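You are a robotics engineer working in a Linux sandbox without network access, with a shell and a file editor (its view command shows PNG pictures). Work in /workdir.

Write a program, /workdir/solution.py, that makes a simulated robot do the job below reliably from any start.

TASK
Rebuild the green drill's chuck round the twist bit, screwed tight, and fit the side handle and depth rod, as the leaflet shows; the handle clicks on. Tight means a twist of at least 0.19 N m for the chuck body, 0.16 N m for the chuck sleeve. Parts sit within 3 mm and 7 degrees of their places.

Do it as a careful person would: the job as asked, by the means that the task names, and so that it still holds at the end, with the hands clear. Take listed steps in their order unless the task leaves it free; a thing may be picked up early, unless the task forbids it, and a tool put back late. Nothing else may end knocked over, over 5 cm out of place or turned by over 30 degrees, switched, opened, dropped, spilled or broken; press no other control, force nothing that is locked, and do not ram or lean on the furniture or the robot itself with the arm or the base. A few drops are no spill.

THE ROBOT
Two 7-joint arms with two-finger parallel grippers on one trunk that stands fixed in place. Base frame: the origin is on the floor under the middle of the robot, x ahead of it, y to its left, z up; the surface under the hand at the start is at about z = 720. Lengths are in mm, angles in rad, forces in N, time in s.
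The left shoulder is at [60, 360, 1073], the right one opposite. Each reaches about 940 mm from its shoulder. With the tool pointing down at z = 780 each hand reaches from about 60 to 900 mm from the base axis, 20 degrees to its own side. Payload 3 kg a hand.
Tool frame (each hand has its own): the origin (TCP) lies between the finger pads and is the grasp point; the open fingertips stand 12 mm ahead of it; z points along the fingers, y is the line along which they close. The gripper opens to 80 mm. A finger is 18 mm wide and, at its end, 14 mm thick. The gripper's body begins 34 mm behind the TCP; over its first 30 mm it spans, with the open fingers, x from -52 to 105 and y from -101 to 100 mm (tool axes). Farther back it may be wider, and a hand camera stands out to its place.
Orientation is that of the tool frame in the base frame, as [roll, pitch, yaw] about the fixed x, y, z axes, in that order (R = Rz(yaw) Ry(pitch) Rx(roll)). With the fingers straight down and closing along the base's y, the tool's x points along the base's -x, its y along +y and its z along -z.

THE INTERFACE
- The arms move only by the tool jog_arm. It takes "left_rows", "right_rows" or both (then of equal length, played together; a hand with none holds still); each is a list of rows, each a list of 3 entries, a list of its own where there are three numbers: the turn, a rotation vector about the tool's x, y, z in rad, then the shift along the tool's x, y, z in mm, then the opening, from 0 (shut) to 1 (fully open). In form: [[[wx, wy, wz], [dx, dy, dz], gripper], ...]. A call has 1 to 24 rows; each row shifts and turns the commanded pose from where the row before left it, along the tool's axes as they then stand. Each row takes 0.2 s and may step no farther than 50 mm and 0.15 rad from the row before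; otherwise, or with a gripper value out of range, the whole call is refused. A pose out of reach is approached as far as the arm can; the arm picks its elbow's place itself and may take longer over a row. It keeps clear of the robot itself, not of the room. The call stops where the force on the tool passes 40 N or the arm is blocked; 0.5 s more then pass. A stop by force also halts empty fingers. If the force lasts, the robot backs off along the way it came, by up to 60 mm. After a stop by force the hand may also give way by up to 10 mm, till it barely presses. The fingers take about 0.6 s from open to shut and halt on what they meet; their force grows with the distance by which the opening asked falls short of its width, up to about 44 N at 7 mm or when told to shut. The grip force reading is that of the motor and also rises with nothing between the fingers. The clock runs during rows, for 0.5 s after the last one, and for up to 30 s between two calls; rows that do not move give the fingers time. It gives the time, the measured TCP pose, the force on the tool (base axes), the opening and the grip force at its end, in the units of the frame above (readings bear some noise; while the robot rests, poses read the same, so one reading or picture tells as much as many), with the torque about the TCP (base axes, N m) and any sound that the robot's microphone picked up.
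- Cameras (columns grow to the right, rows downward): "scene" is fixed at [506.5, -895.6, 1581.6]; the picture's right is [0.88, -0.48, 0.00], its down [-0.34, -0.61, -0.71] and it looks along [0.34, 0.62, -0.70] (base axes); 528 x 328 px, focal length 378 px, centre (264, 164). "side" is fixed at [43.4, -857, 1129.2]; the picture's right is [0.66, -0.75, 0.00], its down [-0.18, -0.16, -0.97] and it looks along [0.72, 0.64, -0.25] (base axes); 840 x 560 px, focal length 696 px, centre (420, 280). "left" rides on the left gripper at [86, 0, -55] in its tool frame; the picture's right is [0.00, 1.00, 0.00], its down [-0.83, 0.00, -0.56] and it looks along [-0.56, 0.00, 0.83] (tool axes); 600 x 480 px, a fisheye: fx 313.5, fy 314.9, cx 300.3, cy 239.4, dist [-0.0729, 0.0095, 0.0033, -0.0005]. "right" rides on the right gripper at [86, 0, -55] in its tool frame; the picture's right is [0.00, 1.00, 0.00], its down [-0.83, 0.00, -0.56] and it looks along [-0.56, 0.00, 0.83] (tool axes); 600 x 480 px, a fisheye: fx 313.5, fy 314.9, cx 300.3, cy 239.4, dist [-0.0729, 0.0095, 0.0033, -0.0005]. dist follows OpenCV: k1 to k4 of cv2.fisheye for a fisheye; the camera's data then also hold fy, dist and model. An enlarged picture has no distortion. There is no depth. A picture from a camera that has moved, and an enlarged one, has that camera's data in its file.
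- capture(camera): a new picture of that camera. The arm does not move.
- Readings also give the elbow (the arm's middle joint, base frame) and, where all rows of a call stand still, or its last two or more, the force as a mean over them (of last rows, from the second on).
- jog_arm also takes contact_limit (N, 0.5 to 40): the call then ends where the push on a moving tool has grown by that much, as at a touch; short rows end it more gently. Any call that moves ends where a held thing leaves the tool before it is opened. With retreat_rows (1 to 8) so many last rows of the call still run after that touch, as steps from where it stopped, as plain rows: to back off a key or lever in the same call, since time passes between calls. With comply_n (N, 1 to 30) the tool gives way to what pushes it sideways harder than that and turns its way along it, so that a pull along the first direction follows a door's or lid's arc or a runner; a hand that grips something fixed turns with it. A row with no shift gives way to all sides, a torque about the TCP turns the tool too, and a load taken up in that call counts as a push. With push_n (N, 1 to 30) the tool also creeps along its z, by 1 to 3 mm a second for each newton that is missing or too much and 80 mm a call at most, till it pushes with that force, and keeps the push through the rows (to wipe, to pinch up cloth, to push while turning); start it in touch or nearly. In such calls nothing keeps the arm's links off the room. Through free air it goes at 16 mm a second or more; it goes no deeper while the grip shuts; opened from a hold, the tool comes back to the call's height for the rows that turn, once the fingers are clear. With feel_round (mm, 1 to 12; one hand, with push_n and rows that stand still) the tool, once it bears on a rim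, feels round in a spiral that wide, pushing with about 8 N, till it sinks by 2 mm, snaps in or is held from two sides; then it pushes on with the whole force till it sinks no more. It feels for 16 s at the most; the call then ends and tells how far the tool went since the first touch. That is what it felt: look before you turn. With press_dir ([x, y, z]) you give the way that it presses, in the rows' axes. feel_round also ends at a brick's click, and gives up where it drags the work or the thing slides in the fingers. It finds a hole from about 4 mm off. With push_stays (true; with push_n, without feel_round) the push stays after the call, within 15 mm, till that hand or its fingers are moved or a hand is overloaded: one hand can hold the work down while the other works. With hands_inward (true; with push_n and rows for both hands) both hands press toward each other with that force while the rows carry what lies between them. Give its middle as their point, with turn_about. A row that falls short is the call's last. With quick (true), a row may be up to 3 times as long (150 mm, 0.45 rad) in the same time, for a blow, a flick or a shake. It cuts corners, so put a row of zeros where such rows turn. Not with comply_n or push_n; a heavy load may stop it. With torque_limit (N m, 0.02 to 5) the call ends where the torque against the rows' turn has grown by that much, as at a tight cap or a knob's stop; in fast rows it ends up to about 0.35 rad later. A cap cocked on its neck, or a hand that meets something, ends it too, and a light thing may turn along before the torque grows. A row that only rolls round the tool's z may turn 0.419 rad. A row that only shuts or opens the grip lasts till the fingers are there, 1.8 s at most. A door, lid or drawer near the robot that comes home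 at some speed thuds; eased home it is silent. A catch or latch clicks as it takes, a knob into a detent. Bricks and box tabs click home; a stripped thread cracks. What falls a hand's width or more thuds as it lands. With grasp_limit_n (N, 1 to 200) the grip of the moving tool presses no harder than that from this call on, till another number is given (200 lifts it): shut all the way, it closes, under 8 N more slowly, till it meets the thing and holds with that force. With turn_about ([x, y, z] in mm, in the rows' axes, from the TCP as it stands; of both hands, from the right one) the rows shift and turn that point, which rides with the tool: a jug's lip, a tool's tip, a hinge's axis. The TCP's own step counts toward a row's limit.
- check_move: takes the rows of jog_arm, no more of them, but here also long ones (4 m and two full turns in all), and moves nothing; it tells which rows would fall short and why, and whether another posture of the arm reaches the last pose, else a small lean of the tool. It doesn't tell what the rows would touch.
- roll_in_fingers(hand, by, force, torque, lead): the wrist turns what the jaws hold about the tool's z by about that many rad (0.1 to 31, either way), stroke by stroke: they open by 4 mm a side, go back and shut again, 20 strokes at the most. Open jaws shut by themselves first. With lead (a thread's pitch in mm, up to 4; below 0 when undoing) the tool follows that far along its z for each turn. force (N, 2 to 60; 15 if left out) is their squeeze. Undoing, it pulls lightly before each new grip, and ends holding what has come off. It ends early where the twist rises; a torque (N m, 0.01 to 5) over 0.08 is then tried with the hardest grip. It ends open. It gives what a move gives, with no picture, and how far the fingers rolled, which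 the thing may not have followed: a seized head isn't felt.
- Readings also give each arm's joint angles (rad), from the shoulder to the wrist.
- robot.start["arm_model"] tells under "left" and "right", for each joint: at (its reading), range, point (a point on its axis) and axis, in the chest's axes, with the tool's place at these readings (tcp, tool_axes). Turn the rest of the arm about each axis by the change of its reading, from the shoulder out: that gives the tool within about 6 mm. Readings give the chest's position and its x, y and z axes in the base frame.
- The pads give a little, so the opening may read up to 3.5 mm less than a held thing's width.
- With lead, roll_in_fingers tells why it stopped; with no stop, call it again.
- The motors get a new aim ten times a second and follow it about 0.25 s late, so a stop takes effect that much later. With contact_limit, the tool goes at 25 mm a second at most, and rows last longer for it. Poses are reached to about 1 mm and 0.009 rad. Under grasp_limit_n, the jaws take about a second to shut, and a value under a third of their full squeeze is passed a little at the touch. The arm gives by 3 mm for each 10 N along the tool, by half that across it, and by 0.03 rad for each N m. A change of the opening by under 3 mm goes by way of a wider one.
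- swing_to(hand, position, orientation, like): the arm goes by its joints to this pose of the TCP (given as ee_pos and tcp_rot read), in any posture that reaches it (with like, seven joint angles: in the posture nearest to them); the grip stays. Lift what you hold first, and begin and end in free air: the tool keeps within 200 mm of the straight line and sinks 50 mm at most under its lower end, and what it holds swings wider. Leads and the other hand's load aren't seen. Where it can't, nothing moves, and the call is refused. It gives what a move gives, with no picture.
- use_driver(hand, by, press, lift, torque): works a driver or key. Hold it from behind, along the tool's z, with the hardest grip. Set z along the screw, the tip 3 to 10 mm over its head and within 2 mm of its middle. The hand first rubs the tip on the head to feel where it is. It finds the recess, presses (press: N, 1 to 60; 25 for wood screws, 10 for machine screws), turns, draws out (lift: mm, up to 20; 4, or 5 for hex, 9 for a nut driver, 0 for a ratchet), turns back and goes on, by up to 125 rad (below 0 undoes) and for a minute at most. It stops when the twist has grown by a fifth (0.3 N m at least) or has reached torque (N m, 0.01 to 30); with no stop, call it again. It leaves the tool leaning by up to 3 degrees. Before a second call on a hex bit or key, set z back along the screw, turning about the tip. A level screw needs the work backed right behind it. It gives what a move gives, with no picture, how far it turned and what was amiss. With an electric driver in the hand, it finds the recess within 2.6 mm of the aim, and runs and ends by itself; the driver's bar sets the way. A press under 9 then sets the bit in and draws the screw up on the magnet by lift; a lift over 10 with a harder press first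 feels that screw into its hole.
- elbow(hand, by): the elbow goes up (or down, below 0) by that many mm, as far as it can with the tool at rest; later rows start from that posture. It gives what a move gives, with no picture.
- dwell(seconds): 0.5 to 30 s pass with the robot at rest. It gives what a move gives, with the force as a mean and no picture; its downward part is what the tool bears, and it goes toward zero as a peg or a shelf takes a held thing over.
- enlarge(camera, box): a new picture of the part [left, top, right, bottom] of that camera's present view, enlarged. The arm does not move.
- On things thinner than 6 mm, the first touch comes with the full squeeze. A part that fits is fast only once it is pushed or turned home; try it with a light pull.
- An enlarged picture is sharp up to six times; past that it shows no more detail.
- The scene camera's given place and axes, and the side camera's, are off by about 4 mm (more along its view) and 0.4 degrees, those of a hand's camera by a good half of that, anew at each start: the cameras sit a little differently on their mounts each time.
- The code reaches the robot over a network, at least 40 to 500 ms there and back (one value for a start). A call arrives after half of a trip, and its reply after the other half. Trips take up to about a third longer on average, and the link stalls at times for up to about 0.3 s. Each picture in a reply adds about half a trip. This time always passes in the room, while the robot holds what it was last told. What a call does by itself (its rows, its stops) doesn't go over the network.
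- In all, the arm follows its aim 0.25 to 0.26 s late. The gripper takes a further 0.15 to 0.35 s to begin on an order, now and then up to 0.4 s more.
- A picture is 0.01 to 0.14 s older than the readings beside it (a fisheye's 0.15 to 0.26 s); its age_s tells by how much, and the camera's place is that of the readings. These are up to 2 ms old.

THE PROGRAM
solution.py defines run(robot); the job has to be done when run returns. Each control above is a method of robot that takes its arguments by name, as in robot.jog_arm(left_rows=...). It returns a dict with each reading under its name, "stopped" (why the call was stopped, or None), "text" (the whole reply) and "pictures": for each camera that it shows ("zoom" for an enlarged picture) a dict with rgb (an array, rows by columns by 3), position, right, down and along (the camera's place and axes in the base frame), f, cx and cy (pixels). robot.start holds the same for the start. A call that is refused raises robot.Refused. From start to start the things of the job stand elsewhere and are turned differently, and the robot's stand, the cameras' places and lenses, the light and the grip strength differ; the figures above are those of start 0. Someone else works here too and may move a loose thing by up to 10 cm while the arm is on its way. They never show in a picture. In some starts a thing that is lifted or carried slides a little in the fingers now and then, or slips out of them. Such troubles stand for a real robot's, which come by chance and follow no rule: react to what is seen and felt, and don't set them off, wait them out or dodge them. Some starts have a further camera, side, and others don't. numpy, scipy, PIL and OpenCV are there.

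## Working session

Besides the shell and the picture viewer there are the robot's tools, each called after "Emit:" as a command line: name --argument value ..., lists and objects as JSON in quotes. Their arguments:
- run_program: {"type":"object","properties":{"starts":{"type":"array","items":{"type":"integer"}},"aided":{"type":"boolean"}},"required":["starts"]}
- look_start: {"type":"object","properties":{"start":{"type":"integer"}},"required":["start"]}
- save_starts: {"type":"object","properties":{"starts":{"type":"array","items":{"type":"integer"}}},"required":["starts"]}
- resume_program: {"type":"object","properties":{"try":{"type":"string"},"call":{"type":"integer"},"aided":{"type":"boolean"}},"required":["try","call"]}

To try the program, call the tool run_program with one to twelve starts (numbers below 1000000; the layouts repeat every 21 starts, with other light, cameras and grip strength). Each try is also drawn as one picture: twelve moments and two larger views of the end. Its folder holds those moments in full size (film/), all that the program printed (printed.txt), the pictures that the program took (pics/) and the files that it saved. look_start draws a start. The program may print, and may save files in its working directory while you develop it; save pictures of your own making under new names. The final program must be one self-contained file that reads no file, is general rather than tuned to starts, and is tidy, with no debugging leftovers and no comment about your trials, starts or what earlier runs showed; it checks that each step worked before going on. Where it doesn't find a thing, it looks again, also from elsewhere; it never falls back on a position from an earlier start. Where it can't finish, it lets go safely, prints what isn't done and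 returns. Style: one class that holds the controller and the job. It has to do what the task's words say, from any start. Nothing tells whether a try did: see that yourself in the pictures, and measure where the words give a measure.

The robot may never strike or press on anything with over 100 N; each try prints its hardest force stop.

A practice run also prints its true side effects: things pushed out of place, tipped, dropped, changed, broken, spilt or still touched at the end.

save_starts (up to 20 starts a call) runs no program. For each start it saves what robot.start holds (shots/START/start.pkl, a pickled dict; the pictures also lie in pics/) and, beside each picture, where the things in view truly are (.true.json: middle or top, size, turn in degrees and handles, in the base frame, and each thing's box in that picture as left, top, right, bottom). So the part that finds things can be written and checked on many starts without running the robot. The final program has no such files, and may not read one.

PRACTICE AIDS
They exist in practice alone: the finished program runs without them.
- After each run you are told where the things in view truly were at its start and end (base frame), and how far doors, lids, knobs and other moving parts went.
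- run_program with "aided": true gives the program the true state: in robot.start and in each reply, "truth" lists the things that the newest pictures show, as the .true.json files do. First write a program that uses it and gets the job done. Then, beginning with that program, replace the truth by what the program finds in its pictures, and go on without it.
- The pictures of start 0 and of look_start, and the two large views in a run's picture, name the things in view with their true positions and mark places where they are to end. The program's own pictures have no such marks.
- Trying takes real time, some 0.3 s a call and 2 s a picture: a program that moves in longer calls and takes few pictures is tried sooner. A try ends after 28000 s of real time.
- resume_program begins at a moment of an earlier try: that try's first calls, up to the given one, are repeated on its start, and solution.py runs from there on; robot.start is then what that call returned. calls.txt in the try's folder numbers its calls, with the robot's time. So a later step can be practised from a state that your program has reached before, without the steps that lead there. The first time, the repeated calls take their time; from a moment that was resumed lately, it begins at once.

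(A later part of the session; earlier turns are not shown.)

View /workdir/tmp/all_side.png

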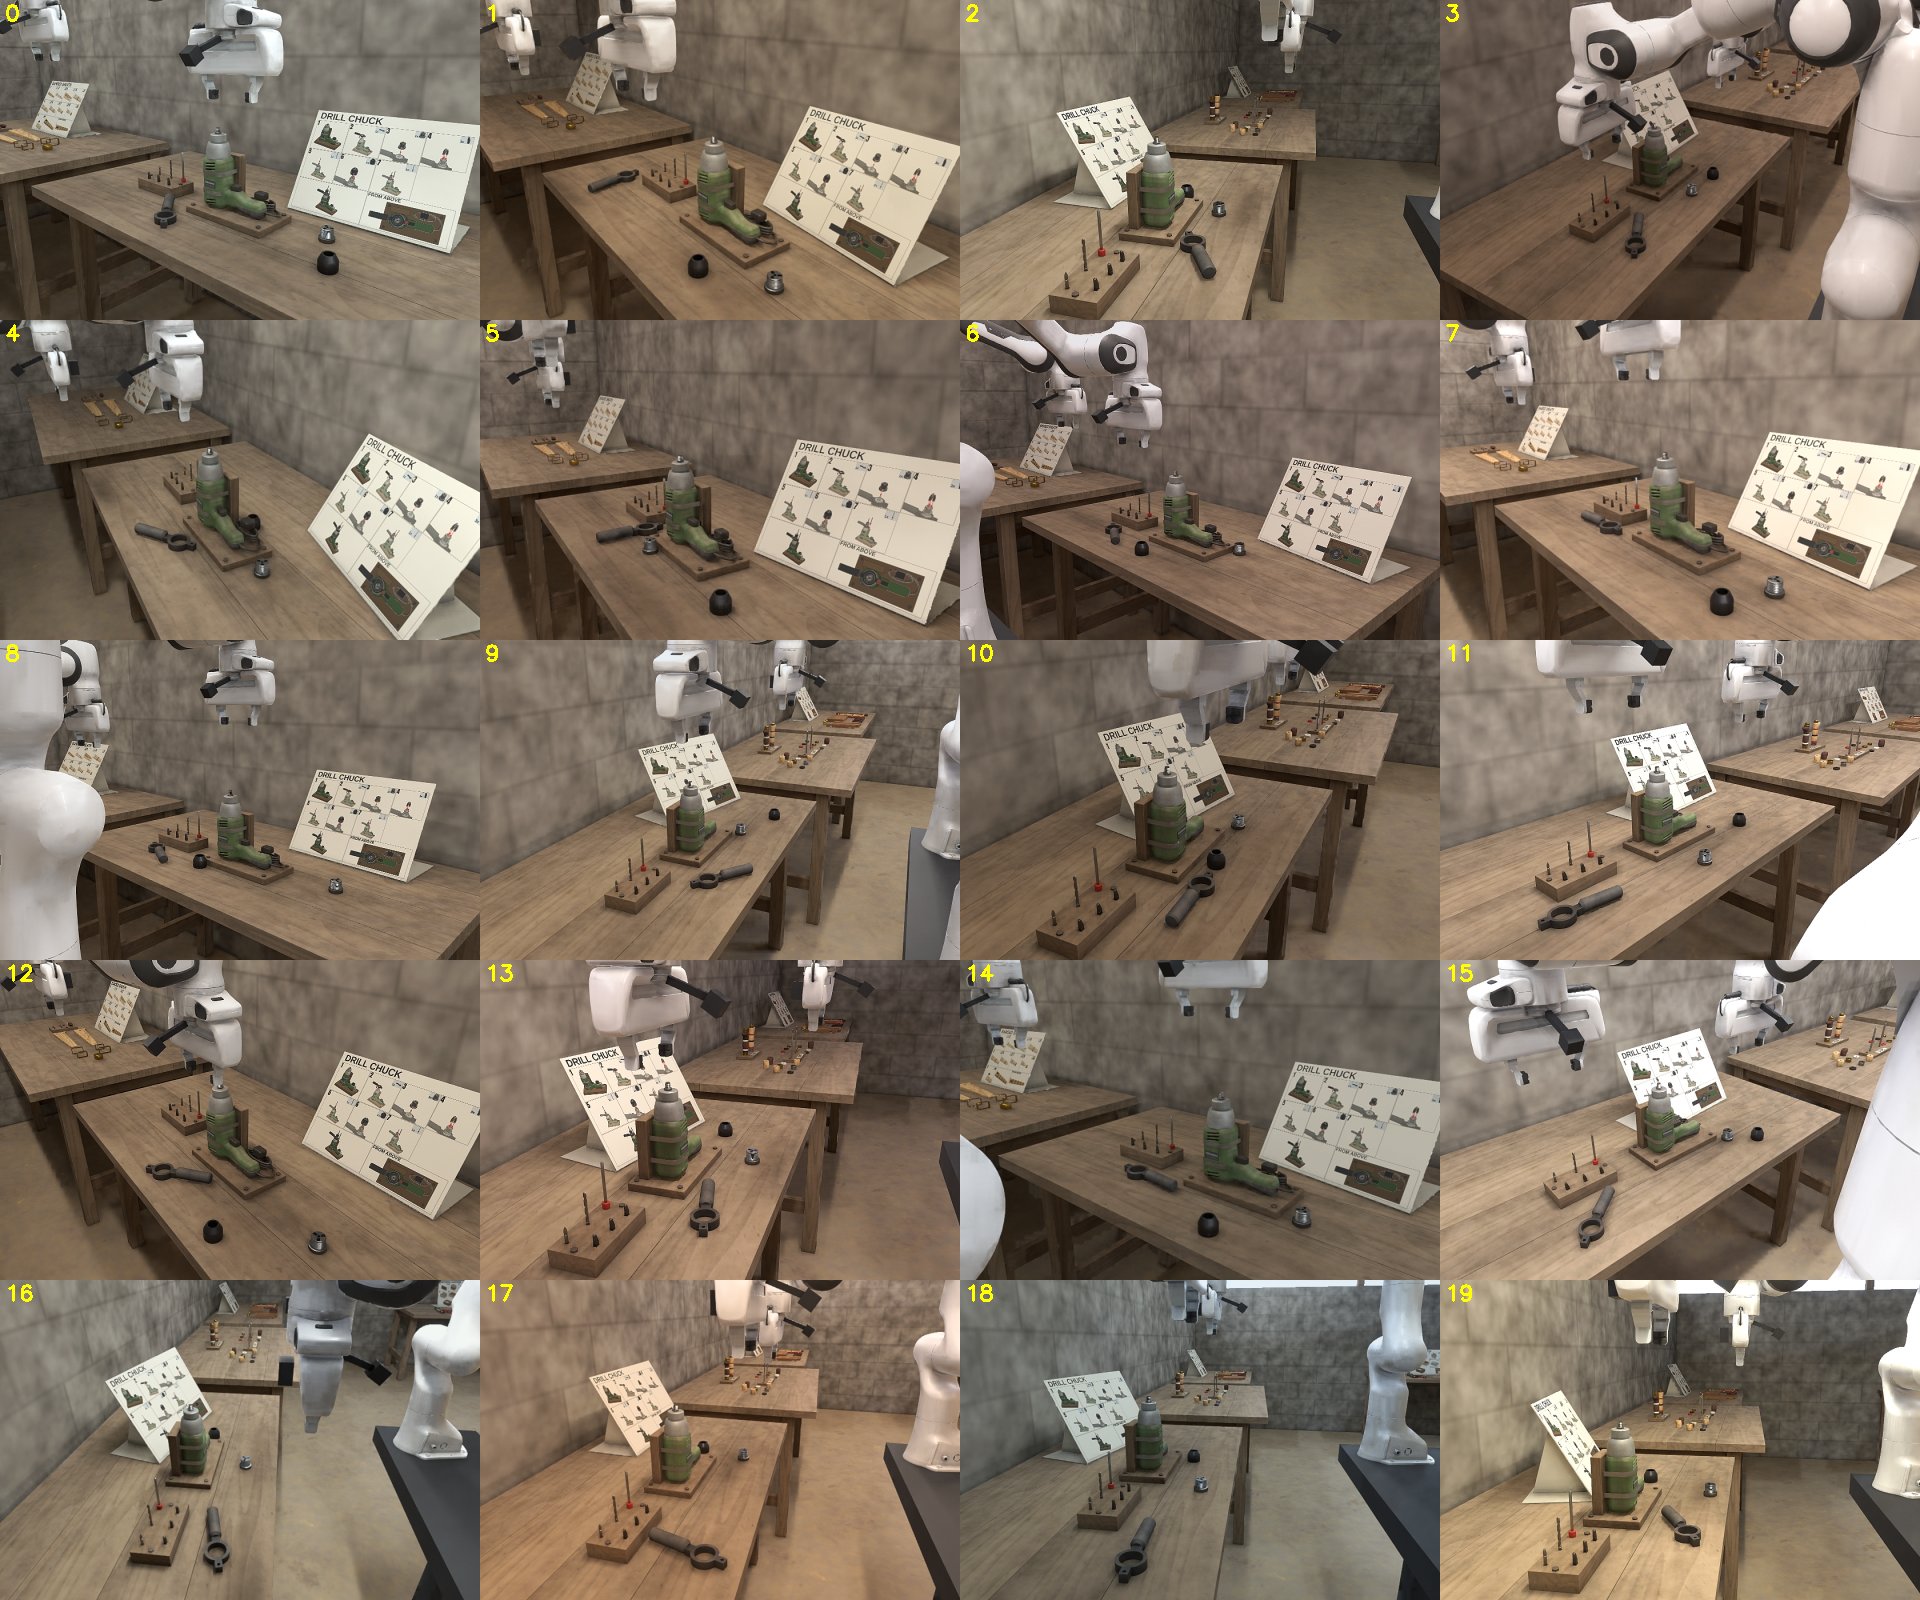

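View /workdir/tmp/all_left.png

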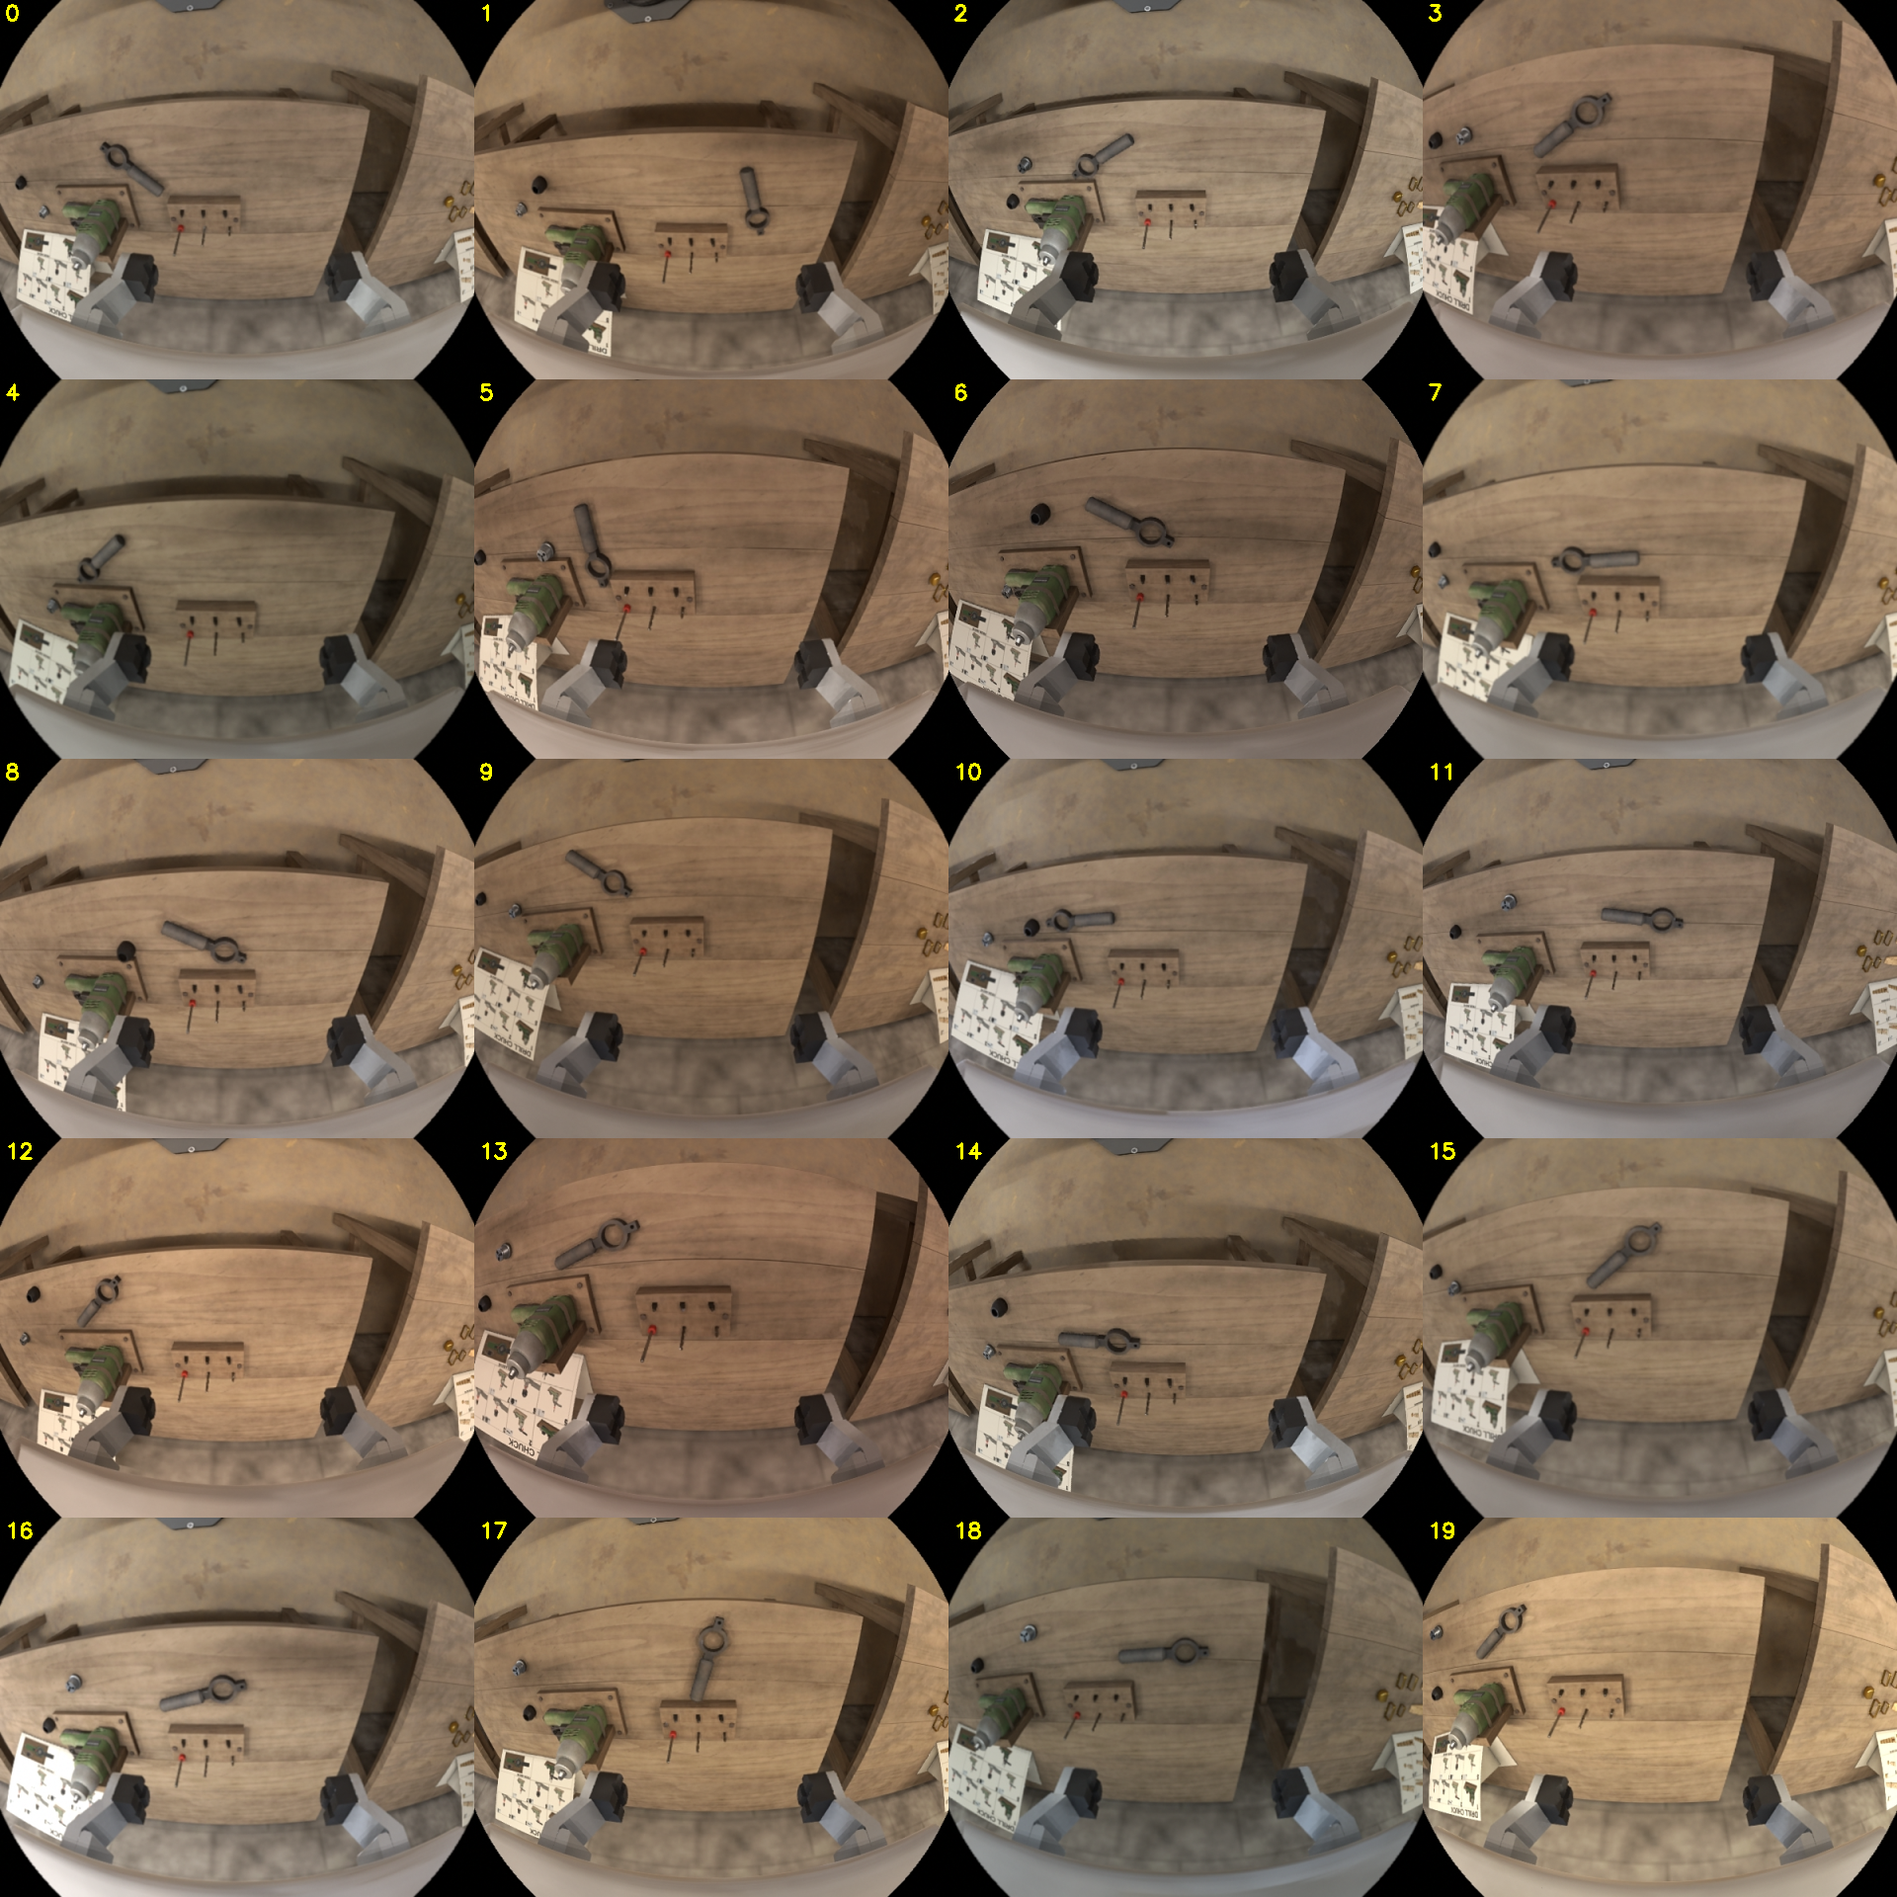

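```bash
cd /workdir; cat > lib.py <<'EOF'
import numpy as np, cv2, json, pickle
from scipy.spatial.transform import Rotation as Rot
def load(path):
    p=json.load(open(path.replace('.png','.json')))
    p={k:(np.array(v) if isinstance(v,list) else v) for k,v in p.items()}
    p['rgb']=cv2.imread(path)[:,:,::-1].copy()
    return p
def axes(p): return np.array([p['right'],p['down'],p['along']],float)
def proj(p,X):
    c=(np.asarray(X,float)-p['position'])@axes(p).T
    if p.get('model')=='fisheye':
        r=np.hypot(c[...,0],c[...,1])+1e-12; t=np.arctan2(r,c[...,2]); k=p['dist']
        td=t*(1+k[0]*t**2+k[1]*t**4+k[2]*t**6+k[3]*t**8)
        return np.stack([p['f']*td*c[...,0]/r+p['cx'],p['fy']*td*c[...,1]/r+p['cy']],-1)
    return np.stack([p['f']*c[...,0]/c[...,2]+p['cx'],p.get('fy',p['f'])*c[...,1]/c[...,2]+p['cy']],-1)
def ray(p,uv):
    uv=np.asarray(uv,float)
    x=(uv[...,0]-p['cx'])/p['f']; y=(uv[...,1]-p['cy'])/p.get('fy',p['f'])
    if p.get('model')=='fisheye':
        td=np.hypot(x,y)+1e-12; t=td.copy(); k=p['dist']
        for _ in range(20): t=td/(1+k[0]*t**2+k[1]*t**4+k[2]*t**6+k[3]*t**8)
        d=np.stack([np.sin(t)*x/td,np.sin(t)*y/td,np.cos(t)],-1)
    else:
        d=np.stack([x,y,np.ones_like(x)],-1); d/=np.linalg.norm(d,axis=-1,keepdims=True)
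    return d@axes(p)
def onz(p,uv,z):
    d=ray(p,uv); return p['position']+d*((z-p['position'][2])/d[...,2])[...,None]
def tri(obs):
    A=np.zeros((3,3));b=np.zeros(3)
    for p,uv in obs:
        d=ray(p,uv);M=np.eye(3)-np.outer(d,d);A+=M;b+=M@p['position']
    return np.linalg.solve(A,b)
EOF
python3 - <<'EOF'
from lib import *
z=load('runs/002_start0/pics/007_zoom.png'); l=load('runs/002_start0/pics/000_left.png'); r=load('runs/002_start0/pics/000_right.png')
print(tri([(z,(368,82)),(r,(490,352))]), tri([(z,(368,82)),(l,(95,335))]))
for name,uv in [('top',(368,82)),('flange',(369,134)),('collar top',(370,155)),('collar bot',(370,243))]:
    d=ray(z,uv); 
    for x in (780,): print(name, z['position']+d*(x-z['position'][0])/d[0])
EOF
```

```text
[ 770.96990799 -134.40991829  954.81664185] [ 777.88556894 -126.30920128  950.59261192]
top [ 780.         -125.93993558  952.8950368 ]
flange [ 780.         -126.0363673   940.15102494]
collar top [ 780.         -126.27913596  935.0084115 ]
collar bot [ 780.         -125.86390119  913.13999789]
```

```bash
cd /workdir
cat > base.py <<'EOF'
import numpy as np, cv2
from scipy.spatial.transform import Rotation as Rot
np.set_printoptions(precision=3, suppress=True, linewidth=200)
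def toolR(az, lean, flip=False):
    """tool leaning by lean (deg) toward azimuth az; camera on the near/lower side unless flip"""
    R=Rot.from_euler('z',az,degrees=True).as_matrix()@Rot.from_euler('y',-lean,degrees=True).as_matrix()@np.diag([-1.,1,-1])
    return R@np.diag([-1.,-1,1]) if flip else R
class B:
    def __init__(s,robot):
        s.r=robot; s.last=robot.start; s.grip={'left':1.,'right':1.}
    def upd(s,r):
        if 'left_ee_pos' in r or 'right_ee_pos' in r: s.last={**s.last,**r}
        return r
    def pose(s,h): return np.array(s.last[h+'_ee_pos'],float), Rot.from_euler('xyz',s.last[h+'_tcp_rot']).as_matrix()
    def rows(s,p0,R0,p,R,g,step=45,turn=0.14):
        w=Rot.from_matrix(R0.T@R).as_rotvec()
        n=int(max(1,np.ceil(np.linalg.norm(p-p0)/step),np.ceil(np.linalg.norm(w)/turn)))
        return [[(w/n).tolist(),((R0@Rot.from_rotvec(w*i/n).as_matrix()).T@(p-p0)/n).tolist(),g] for i in range(n)]
    def move(s,h,p,R=None,g=None,step=45,turn=0.14,**kw):
        p0,R0=s.pose(h); p=np.array(p,float); R=R0 if R is None else R
        if g is not None: s.grip[h]=g
        rows=s.rows(p0,R0,p,R,s.grip[h],step,turn)
        for i in range(0,len(rows),24):
            r=s.upd(s.r.jog_arm(**{h+'_rows':rows[i:i+24]},**kw))
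            if r['stopped']: break
        p1,R1=s.pose(h)
        print(f"t={r['time']} move {h} to {p} err {p1-p} rot {np.degrees(Rot.from_matrix(R1@R.T).as_rotvec())} F {r[h+'_ft_force']} M {r[h+'_moment']} w {r[h+'_width']} q {r[h+'_joint angles']} stop {r['stopped']} pics {list(r.get('pictures',{}))}")
        return r
    def check(s,h,p,R):
        p0,R0=s.pose(h)
        return s.r.check_move(**{h+'_rows':s.rows(p0,R0,np.array(p,float),R,1.,1e4,10)})['text']
    def zoom(s,h,X,half=60):
        from lib import proj
        pic=s.r.capture(camera=h)['pictures'][h]
        u,v=proj(pic,X)
        return s.r.enlarge(camera=h,box=[int(u-half*1.25),int(v-half),int(u+half*1.25),int(v+half)])
EOF
cat > solution.py <<'EOF'
import sys,os,time; sys.path.insert(0,'/workdir')
from base import *
def run(robot):
    print(os.getcwd())
    b=B(robot)
    for z in (930,960,990,1020,1050,1080):
        for y in (-26,):
            print(z,y,b.check('right',[780,y,z],toolR(0,0)))
    r=b.move('right',[700,-100,1060],toolR(0,0)); print(r['text'])
    t=time.time()
    r=b.move('right',[780,-26,1000],toolR(0,0)); print(r['text']); print(time.time()-t)
    r=b.zoom('right',[780,-26,945]); print(r['text'], time.time()-t, {k:v for k,v in r['pictures']['zoom'].items() if k!='rgb'})
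    r=b.move('right',[780,-26,1000],toolR(60,0))
    r=b.zoom('right',[780,-26,945])
    r=b.move('right',[780,-26,1000],toolR(-60,0))
    r=b.zoom('right',[780,-26,945])
    r=b.move('right',[740,-46,1010],toolR(25,30))
    r=b.zoom('right',[780,-26,945])
    r=b.move('right',[600,-300,1100],toolR(0,0))
EOF
```

```text
(no output)
```

Emit:
run_program --starts '[1]' --aided true

```text
start 1: the program ran to its end; ended at 15 s after 20 calls; force stops 0; side effects: none; picture: runs/003_start1/film.png
truly, at the start (base frame, mm): chuck jaw middle [775.0, 281.0, 761.0], turned -90.0 degrees; chuck jaw middle [775.0, 231.0, 761.0], turned -90.0 degrees; chuck jaw middle [775.0, 181.0, 761.0], turned -90.0 degrees; lacing twist bit middle [825.0, 230.0, 772.0], turned -90.0 degrees; depth rod middle [825.0, 170.0, 787.0], turned -90.0 degrees; side handle middle [691.0, 372.0, 735.0], turned 16.0 degrees; chuck body middle [725.0, -301.0, 736.0], turned 74.0 degrees; chuck sleeve middle [637.0, -168.0, 738.0], turned -172.0 degrees
truly, at the end (base frame, mm): chuck jaw middle [775.0, 281.0, 761.0], turned -90.0 degrees; chuck jaw middle [775.0, 231.0, 761.0], turned -90.0 degrees; chuck jaw middle [775.0, 181.0, 761.0], turned -90.0 degrees; lacing twist bit middle [825.0, 230.0, 772.0], turned -90.0 degrees; depth rod middle [825.0, 170.0, 787.0], turned -90.0 degrees; side handle middle [691.0, 372.0, 735.0], turned 16.0 degrees; chuck body middle [725.0, -301.0, 736.0], turned 74.0 degrees; chuck sleeve middle [637.0, -168.0, 738.0], turned -172.0 degrees
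14, -0.003, 3.141]
right_ft_force: [-0.5, 0.8, 0.7]
right_moment: [-0.04, -0.01, 0.01]
right_width: 80.2
right_finger_force: 0.1
right_joint angles: [0.309, 0.464, 0.096, 1.452, -0.045, 1.23, 0.412]
right_elbow: [262.7, -284.7, 1317.6]
right joints allow a turn about the tool's z of: [1.745, -4.363]
chest position: [-0.4, -0.1, 1073.0]
chest axes: [[1.0, 0.0, 0.0003], [0.0, 1.0, 0.0], [-0.0003, 0.0, 1.0]]
t=3.7 move right to [ 780.  -26. 1000.] err [1.  0.8 0. ] rot [ 0.091 -0.172  0.034] F [-1.0, 0.0, -0.1] M [0.01, -0.02, -0.02] w 80.2 q [0.407, 1.084, 0.086, 0.552, -0.077, 1.504, 0.452] stop None pics []
time: 3.7
left_ee_pos: [448.6, 279.1, 1107.1]
left_tcp_rot: [3.141, 0.0, -3.142]
left_ft_force: [0.4, 0.7, 0.4]
left_moment: [-0.02, -0.02, 0.03]
left_width: 80.2
left_finger_force: 0.1
left_joint angles: [0.086, -0.494, 0.106, 2.468, 0.056, 1.164, 0.157]
left_elbow: [-18.6, 358.6, 1390.4]
right_ee_pos: [781.0, -25.2, 1000.0]
right_tcp_rot: [3.14, 0.003, -3.141]
right_ft_force: [-1.0, 0.0, -0.1]
right_moment: [0.01, -0.02, -0.02]
right_width: 80.2
right_finger_force: 0.0
right_joint angles: [0.407, 1.084, 0.086, 0.552, -0.077, 1.504, 0.452]
right_elbow: [347.5, -230.6, 1146.8]
right joints allow a turn about the tool's z of: [1.571, -4.189]
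chest position: [-0.1, -0.1, 1073.0]
chest axes: [[1.0, 0.0, 0.0], [0.0, 1.0, 0.0], [0.0, 0.0, 1.0]]
0.8655288219451904
3.81 times; it has an f, cx and cy of its own 4.2102437019348145 {'position': array([ 695.7,  -25.8, 1054.4]), 'right': array([0.003, 1.   , 0.002]), 'down': array([ 0.826, -0.003,  0.565]), 'along': array([ 0.565,  0.   , -0.826]), 'f': 1193.8, 'cx': 305.4, 'cy': 232.4, 'age_s': 0.194}
t=6.0 move right to [ 780.  -26. 1000.] err [-1.1 -1.1  0.6] rot [0.017 0.029 0.137] F [0.0, 0.2, -0.3] M [-0.01, 0.0, 0.01] w 80.2 q [0.361, 1.044, 0.197, 0.63, -0.171, 1.478, -0.572] stop None pics []
t=9.8 move right to [ 780.  -26. 1000.] err [-0.3  0.3  1. ] rot [-0.182 -0.143 -0.481] F [-0.6, -0.5, 0.2] M [0.02, -0.04, 0.01] w 80.2 q [0.45, 1.066, -0.044, 0.576, 0.035, 1.497, 1.484] stop None pics []
t=12.9 move right to [ 740.  -46. 1010.] err [ 0.5 -0.6  0.4] rot [ 0.244 -0.101  0.233] F [-0.4, -0.7, 0.3] M [0.01, 0.01, -0.02] w 80.2 q [0.241, 0.478, 0.204, 1.766, -0.188, 0.384, 0.115] stop None pics []
t=15.1 move right to [ 600. -300. 1100.] err [ 1.   3.1 -0.8] rot [ 0.321 -0.229  0.092] F [0.2, -0.1, 0.1] M [-0.02, -0.02, 0.03] w 80.2 q [0.009, -0.031, 0.105, 2.033, 0.009, 1.136, 0.106] stop None pics []
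```

```bash
cd /workdir; head -c 2200 runs/003_start1/printed.txt; ls runs/003_start1/pics; cat > mont.py <<'EOF'
import sys,cv2,numpy as np
out,cols,w=sys.argv[1],int(sys.argv[2]),int(sys.argv[3]); ims=[]
for f in sys.argv[4:]:
    im=cv2.imread(f); h=int(w*0.8); s=min(w/im.shape[1],h/im.shape[0]); im=cv2.resize(im,None,fx=s,fy=s,interpolation=cv2.INTER_AREA)
    c=np.zeros((h,w,3),np.uint8); c[:im.shape[0],:im.shape[1]]=im[:h,:w]; cv2.putText(c,f.split('/')[-1][:-4],(3,14),0,0.45,(0,255,255),1); ims.append(c)
while len(ims)%cols: ims.append(np.zeros_like(ims[0]))
cv2.imwrite(out,np.vstack([np.hstack(ims[i:i+cols]) for i in range(0,len(ims),cols)]))
EOF
python3 mont.py tmp/m.png 2 600 runs/003_start1/pics/*zoom.png
```

```text
/workdir/runs/003_start1
930 -26 every row is in reach
960 -26 every row is in reach
990 -26 every row is in reach
1020 -26 every row is in reach
1050 -26 right hand would fall short: row 1 (row 1: the arm is stretched; short by 11.0 mm and 0.0 rad; no clear posture reaches the last pose from here; it does with the tool turned by [0.367, -0.367, 0.0] rad about the base axes)
1080 -26 right hand would fall short: row 1 (row 1: the arm is stretched; short by 19.0 mm and 0.0 rad; no clear posture reaches the last pose from here; it does with the tool turned by [0.367, -0.367, 0.0] rad about the base axes)
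t=1.9 move right to [ 700. -100. 1060.] err [0.1 0.3 0. ] rot [-0.091  0.172 -0.034] F [-0.5, 0.8, 0.7] M [-0.04, -0.01, 0.01] w 80.2 q [0.309, 0.464, 0.096, 1.452, -0.045, 1.23, 0.412] stop None pics []
time: 1.9
left_ee_pos: [448.3, 278.9, 1107.3]
left_tcp_rot: [3.141, 0.002, -3.142]
left_ft_force: [0.8, 0.2, 0.0]
left_moment: [0.01, -0.01, -0.01]
left_width: 80.2
left_finger_force: 0.1
left_joint angles: [0.086, -0.494, 0.108, 2.468, 0.054, 1.164, 0.157]
left_elbow: [-18.6, 358.6, 1390.4]
right_ee_pos: [700.1, -99.7, 1060.0]
right_tcp_rot: [-3.14, -0.003, 3.141]
right_ft_force: [-0.5, 0.8, 0.7]
right_moment: [-0.04, -0.01, 0.01]
right_width: 80.2
right_finger_force: 0.1
right_joint angles: [0.309, 0.464, 0.096, 1.452, -0.045, 1.23, 0.412]
right_elbow: [262.7, -284.7, 1317.6]
right joints allow a turn about the tool's z of: [1.745, -4.363]
chest position: [-0.4, -0.1, 1073.0]
chest axes: [[1.0, 0.0, 0.0003], [0.0, 1.0, 0.0], [-0.0003, 0.0, 1.0]]
t=3.7 move right to [ 780.  -26. 1000.] err [1.  0.8 0. ] rot [ 0.091 -0.172  0.034] F [-1.0, 0.0, -0.1] M [0.01, -0.02, -0.02] w 80.2 q [0.407, 1.084, 0.086, 0.552, -0.077, 1.504, 0.452] stop None pics []
time: 3.7
left_ee_pos: [448.6, 279.1, 1107.1]
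left_tcp_rot: [3.141, 0.0, -3.142]
left_ft_force: [0.4, 0.7, 0.4]
left_moment: [-0.02, -0.02, 0.03]
left_width: 80.2
left_finger_force: 0.1
left_joint angles: [0.086, -0.494, 0.106, 2.468, 0.056, 1.164, 0.157]
left_elbow: [-18.6, 358.6, 1390.4]
right_ee_pos: [781.0, -25.2, 1000.0]
right_tcp_rot: [3.14, 0.003, -3.141]
right_ft_force: [-1.0, 0.0, -0.1]
right_moment: [0.01, -0000_left.json
000_left.png
000_right.json
000_right.png
000_scene.json
000_scene.png
000_side.json
000_side.png
009_right.json
009_right.png
010_zoom.json
010_zoom.png
013_right.json
013_right.png
014_zoom.json
014_zoom.png
016_right.json
016_right.png
017_zoom.json
017_zoom.png
020_right.json
020_right.png
021_zoom.json
021_zoom.png
```

View /workdir/tmp/m.png

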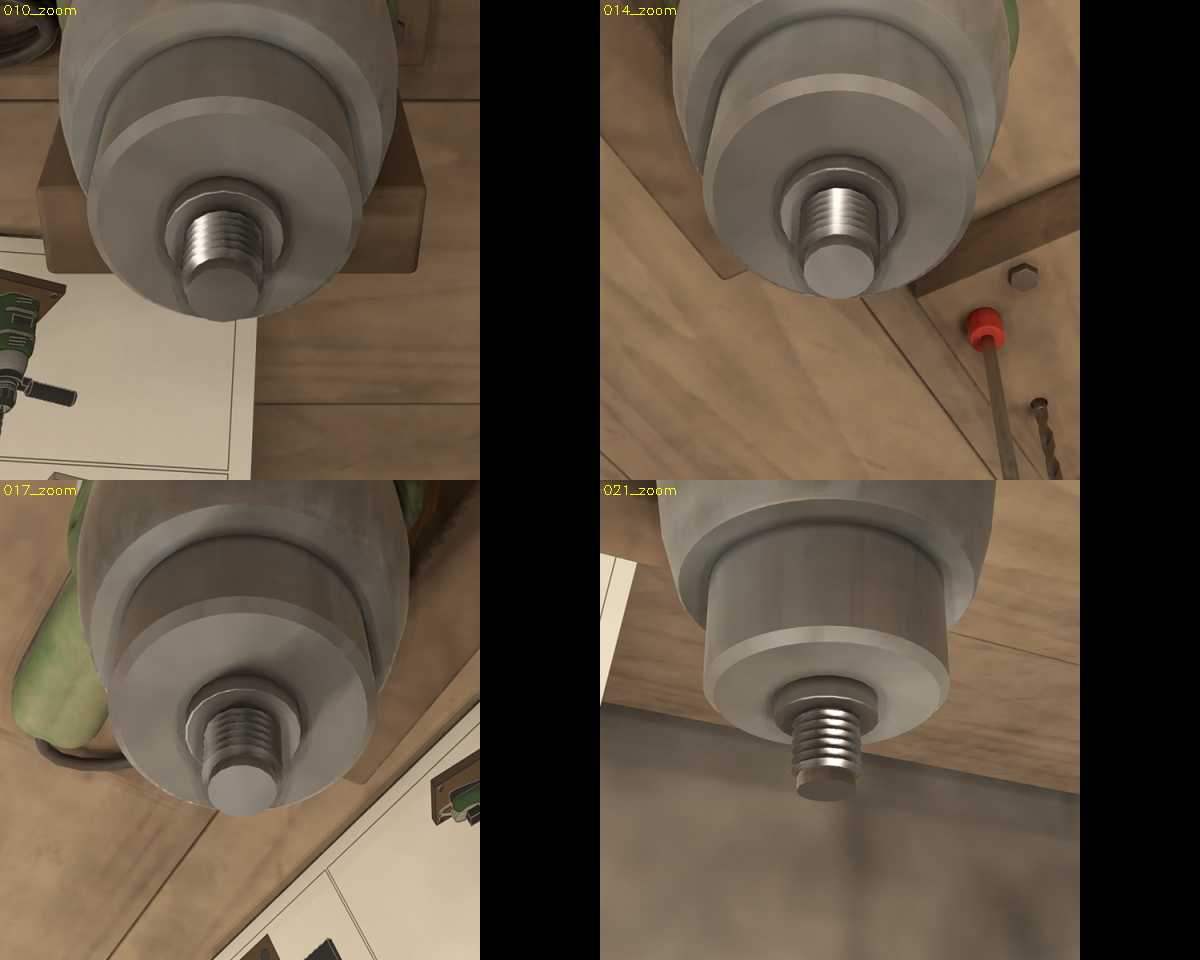

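```bash
cd /workdir; cat >> base.py <<'EOF'
    def shot(s,h,X,half=45):
        """enlarge round a base-frame point without a capture first"""
        from lib import proj
        st=s.r.start; pic=st['pictures'][h]; p0=np.array(st[h+'_ee_pos']); R0=Rot.from_euler('xyz',st[h+'_tcp_rot']).as_matrix()
        p,R=s.pose(h)
        u,v=proj(pic,p0+R0@R.T@(np.array(X,float)-p))
        r=s.r.enlarge(camera=h,box=[int(u-half),int(v-half),int(u+half),int(v+half)])
        s.n=getattr(s,'n',0)+1
        import pickle; pickle.dump((h,p,R,r['pictures']['zoom']),open(f'shot{s.n:02d}.pkl','wb'))
        return r
    def aim(s,h,X,az,lean,dist,flip=False,**kw):
        R=toolR(az,lean,flip); cam=np.array([86,0,-55.]); al=np.array([-0.56,0,0.83])
        return s.move(h,np.array(X)-R@(cam+al*dist),R,**kw)
EOF
cat > solution.py <<'EOF'
import sys,os,time; sys.path.insert(0,'/workdir')
from base import *
def run(robot):
    b=B(robot)
    R=toolR(0,0)
    b.move('right',[650,-250,1000],R)
    for i in range(3): b.move('right',[650,-250,1000],R)
    for i in range(2):
        r=b.upd(robot.jog_arm(right_rows=[[[0,0,0],[0,0,0],1]]*3)); print(r['right_ee_pos'],r['right_tcp_rot'])
    for i in range(5):
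        r=b.upd(robot.jog_arm(right_rows=[[[0,0,0],[0.3,0,0],1]])); print(r['right_ee_pos'],r['right_tcp_rot'])
    for i in range(5):
        r=b.upd(robot.jog_arm(right_rows=[[[0,0,0],[0,-0.3,0],1]])); print(r['right_ee_pos'],r['right_tcp_rot'])
    r=b.upd(robot.dwell(seconds=1)); print(r['right_ee_pos'],r['right_tcp_rot'])
    # fingers
    for g in (1,0.5,0):
        b.move('right',[650,-250,1000],R,g=g); b.upd(robot.dwell(seconds=1))
        p,Rr=b.pose('right'); b.shot('right',p+Rr@[0,-40*g,0],50)
    body=[725,-301,745]; sl=[637,-168,740]
    b.aim('right',body,0,0,170,g=1); b.shot('right',body)
    b.aim('right',body,0,-34,150); b.shot('right',body)
    b.aim('right',body,-40,10,200); b.shot('right',body)
    b.aim('right',sl,0,10,200); b.shot('right',sl)
    b.aim('right',sl,0,-30,150); b.shot('right',sl)
    b.move('right',[600,-300,1100],toolR(0,0))
    jaw=[775,281,765]
    b.aim('left',[691,372,735],0,-25,280); b.shot('left',[691,372,735],120)
    b.aim('left',[691,372,735],0,0,250); b.shot('left',[720,380,735],70)
    b.aim('left',jaw,0,0,170); b.shot('left',jaw,40)
    b.aim('left',jaw,0,30,200); b.shot('left',jaw,40); b.shot('left',[825,230,790],90); b.shot('left',[825,170,800],90)
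    b.aim('left',[775,281,900],0,0,170)
    b.aim('left',jaw,-85,20,170); b.shot('left',jaw,40)
    b.aim('left',[775,281,900],0,0,170)
    b.aim('left',jaw,50,0,170); b.shot('left',jaw,40)
EOF
```

```text
(no output)
```

Emit:
run_program --starts '[1]'

```text
start 1: the program ran to its end; ended at 52 s after 53 calls; force stops 0; side effects: none; picture: runs/004_start1/film.png
truly, at the start (base frame, mm): chuck jaw middle [775.0, 281.0, 761.0], turned -90.0 degrees; chuck jaw middle [775.0, 231.0, 761.0], turned -90.0 degrees; chuck jaw middle [775.0, 181.0, 761.0], turned -90.0 degrees; lacing twist bit middle [825.0, 230.0, 772.0], turned -90.0 degrees; depth rod middle [825.0, 170.0, 787.0], turned -90.0 degrees; side handle middle [691.0, 372.0, 735.0], turned 16.0 degrees; chuck body middle [725.0, -301.0, 736.0], turned 74.0 degrees; chuck sleeve middle [637.0, -168.0, 738.0], turned -172.0 degrees
truly, at the end (base frame, mm): chuck jaw middle [775.0, 281.0, 761.0], turned -90.0 degrees; chuck jaw middle [775.0, 231.0, 761.0], turned -90.0 degrees; chuck jaw middle [775.0, 181.0, 761.0], turned -90.0 degrees; lacing twist bit middle [825.0, 230.0, 772.0], turned -90.0 degrees; depth rod middle [825.0, 170.0, 787.0], turned -90.0 degrees; side handle middle [691.0, 372.0, 735.0], turned 16.0 degrees; chuck body middle [725.0, -301.0, 736.0], turned 74.0 degrees; chuck sleeve middle [637.0, -168.0, 738.0], turned -172.0 degrees; spare burr middle [825.0, 290.0, 756.0], turned -90.0 degrees
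] rot [ 0.125  0.009 -0.469] F [0.1, -0.2, 0.1] M [0.01, 0.02, 0.0] w 79.8 q [0.391, 0.546, -0.241, 1.97, -0.019, 0.529, 0.915] stop None pics []
t=31.4 move right to [ 592.12  -168.     844.799] err [-1.72  -1.4    1.401] rot [-0.09   0.088  0.305] F [0.0, 0.2, -0.1] M [-0.01, 0.0, 0.02] w 79.8 q [0.389, 0.372, -0.044, 2.285, -0.134, 0.326, 0.468] stop None pics []
t=33.1 move right to [ 673.482 -168.     799.189] err [ 0.218  1.7   -0.489] rot [ 0.178  0.195 -0.012] F [0.3, -0.2, -0.1] M [0.03, -0.01, -0.04] w 79.8 q [0.209, 0.979, 0.082, 1.229, 0.07, 1.445, 0.246] stop None pics []
t=36.2 move right to [ 600. -300. 1100.] err [-0.2  0.9 -2.1] rot [-0.023 -0.     0.206] F [0.0, 0.4, 0.3] M [-0.02, 0.02, 0.0] w 79.8 q [0.103, -0.033, 0.009, 2.039, 0.002, 1.136, 0.108] stop None pics []
t=38.3 move left to [701.806 372.    925.7  ] err [-1.406  0.4    0.1  ] rot [-0.082  0.21  -0.167] F [-0.4, 0.1, -0.3] M [0.05, 0.0, -0.03] w 80.2 q [-0.023, 0.724, 0.005, 1.328, -0.01, 1.531, -0.017] stop None pics []
t=39.8 move left to [637.  372.  887.5] err [0.5 0.8 0.1] rot [-0.034 -0.172  0.206] F [-0.3, 1.4, 0.1] M [-0.01, -0.01, 0.0] w 80.2 q [-0.03, 0.346, 0.007, 2.122, -0.003, 0.672, -0.016] stop None pics []
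t=41.2 move left to [765.8 281.  851.1] err [ 1.9 -0.2 -0.1] rot [-0.034  0.057  0.206] F [-0.1, 0.2, 0.1] M [-0.02, -0.04, 0.01] w 80.2 q [0.089, 0.766, 0.028, 1.508, -0.026, 0.869, 0.131] stop None pics []
t=42.9 move left to [696.983 281.    848.129] err [-1.183 -1.    -0.429] rot [-0.029 -0.023 -0.108] F [-0.3, 0.8, -0.2] M [-0.02, -0.05, -0.04] w 80.2 q [0.291, 0.545, -0.183, 2.19, -0.143, -0.105, 0.304] stop None pics []
t=44.6 move left to [765.8 281.  986.1] err [ 1.1 -0.9  0.5] rot [ 0.091 -0.115 -0.263] F [0.4, -0.4, -0.2] M [0.0, 0.03, 0.0] w 80.2 q [0.087, 0.583, 0.033, 1.452, -0.021, 1.107, 0.119] stop None pics []
t=47.5 move left to [771.68  318.948 842.761] err [-1.88  -0.748 -1.461] rot [0.224 0.106 0.08 ] F [0.3, -0.3, 0.2] M [-0.06, 0.01, -0.02] w 80.2 q [-0.361, 0.833, 0.442, 1.548, 0.033, 0.801, -1.56] stop None pics []
t=50.4 move left to [765.8 281.  986.1] err [0.5 1.  0.5] rot [ 0.091 -0.057  0.435] F [0.0, 0.4, -0.7] M [0.03, -0.04, -0.01] w 80.2 q [0.091, 0.579, 0.026, 1.456, -0.017, 1.105, 0.127] stop None pics []
t=52.3 move left to [769.086 273.952 851.1  ] err [-0.986 -0.452  0.1  ] rot [-0.22  -0.084 -0.176] F [0.4, -0.1, 1.2] M [0.01, -0.03, -0.02] w 80.2 q [0.211, 0.771, -0.112, 1.506, 0.106, 0.869, 0.93] stop None pics []
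```

```bash
cd /workdir; head -21 runs/004_start1/printed.txt | cut -c1-150; sed -i 's/h=int(w\*0.8)/h=w/' mont.py; python3 mont.py tmp/m.png 4 400 $(ls runs/004_start1/pics/*zoom.png | head -8);  python3 mont.py tmp/m2.png 4 400 $(ls runs/004_start1/pics/*zoom.png | tail -8)
```

```text
t=1.6 move right to [ 650. -250. 1000.] err [-0.1 -0.3  0.2] rot [0.091 0.115 0.034] F [-0.5, -0.6, 0.3] M [-0.03, -0.01, 0.0] w 80.2 q [0.185, 0.229,
t=2.4 move right to [ 650. -250. 1000.] err [-0.2 -0.1 -0.9] rot [-0.034 -0.     0.034] F [0.0, 0.5, 0.4] M [-0.02, 0.01, 0.02] w 80.2 q [0.187, 0.227
t=3.1 move right to [ 650. -250. 1000.] err [0.3 0.9 0.4] rot [-0.034 -0.     0.034] F [-0.9, 0.5, -0.8] M [0.01, 0.0, 0.01] w 80.2 q [0.188, 0.229, -
t=3.9 move right to [ 650. -250. 1000.] err [-0.1 -0.3 -0.1] rot [-0.034 -0.     0.034] F [0.6, 0.0, 0.2] M [-0.02, -0.01, 0.0] w 80.2 q [0.187, 0.227
[650.0, -250.2, 1000.1] [-3.141, 0.0, -3.141]
[650.0, -250.2, 1000.1] [-3.141, 0.0, -3.141]
[650.0, -250.2, 1000.1] [-3.141, 0.0, -3.141]
[650.0, -250.2, 1000.1] [-3.141, 0.0, -3.141]
[648.8, -250.5, 1000.0] [-3.141, 0.0, -3.141]
[648.6, -250.2, 1000.3] [-3.141, 0.0, -3.141]
[647.7, -250.7, 1000.3] [-3.141, 0.0, -3.141]
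[647.6, -250.7, 1000.4] [-3.141, 0.0, -3.141]
[647.6, -250.7, 1000.4] [-3.141, 0.0, -3.141]
[647.6, -250.7, 1000.4] [-3.141, 0.0, -3.141]
[647.9, -251.7, 1000.4] [-3.141, 0.0, -3.141]
[647.8, -251.6, 1000.3] [-3.141, 0.0, -3.141]
[647.8, -251.6, 1000.4] [-3.141, 0.0, -3.141]
t=16.3 move right to [ 650. -250. 1000.] err [ 0.8 -0.5 -0.3] rot [-0.034 -0.     0.034] F [-0.1, 0.0, -0.3] M [0.0, 0.02, -0.04] w 80.2 q [0.185, 0.2
t=19.2 move right to [ 650. -250. 1000.] err [0.6 0.5 0.5] rot [-0.034 -0.     0.034] F [0.3, -0.5, -0.5] M [0.03, 0.0, 0.01] w 40.2 q [0.187, 0.229, 
t=22.1 move right to [ 650. -250. 1000.] err [-0.7  0.  -0.9] rot [-0.034 -0.     0.034] F [0.8, 1.0, -0.4] M [0.0, 0.03, -0.01] w 0.0 q [0.187, 0.225
t=25.3 move right to [ 715.8 -301.   831.1] err [-0.7  1.   1.5] rot [ 0.205 -0.172 -0.32 ] F [-0.4, -0.2, 1.6] M [-0.03, 0.01, 0.01] w 79.8 q [0.108,
```

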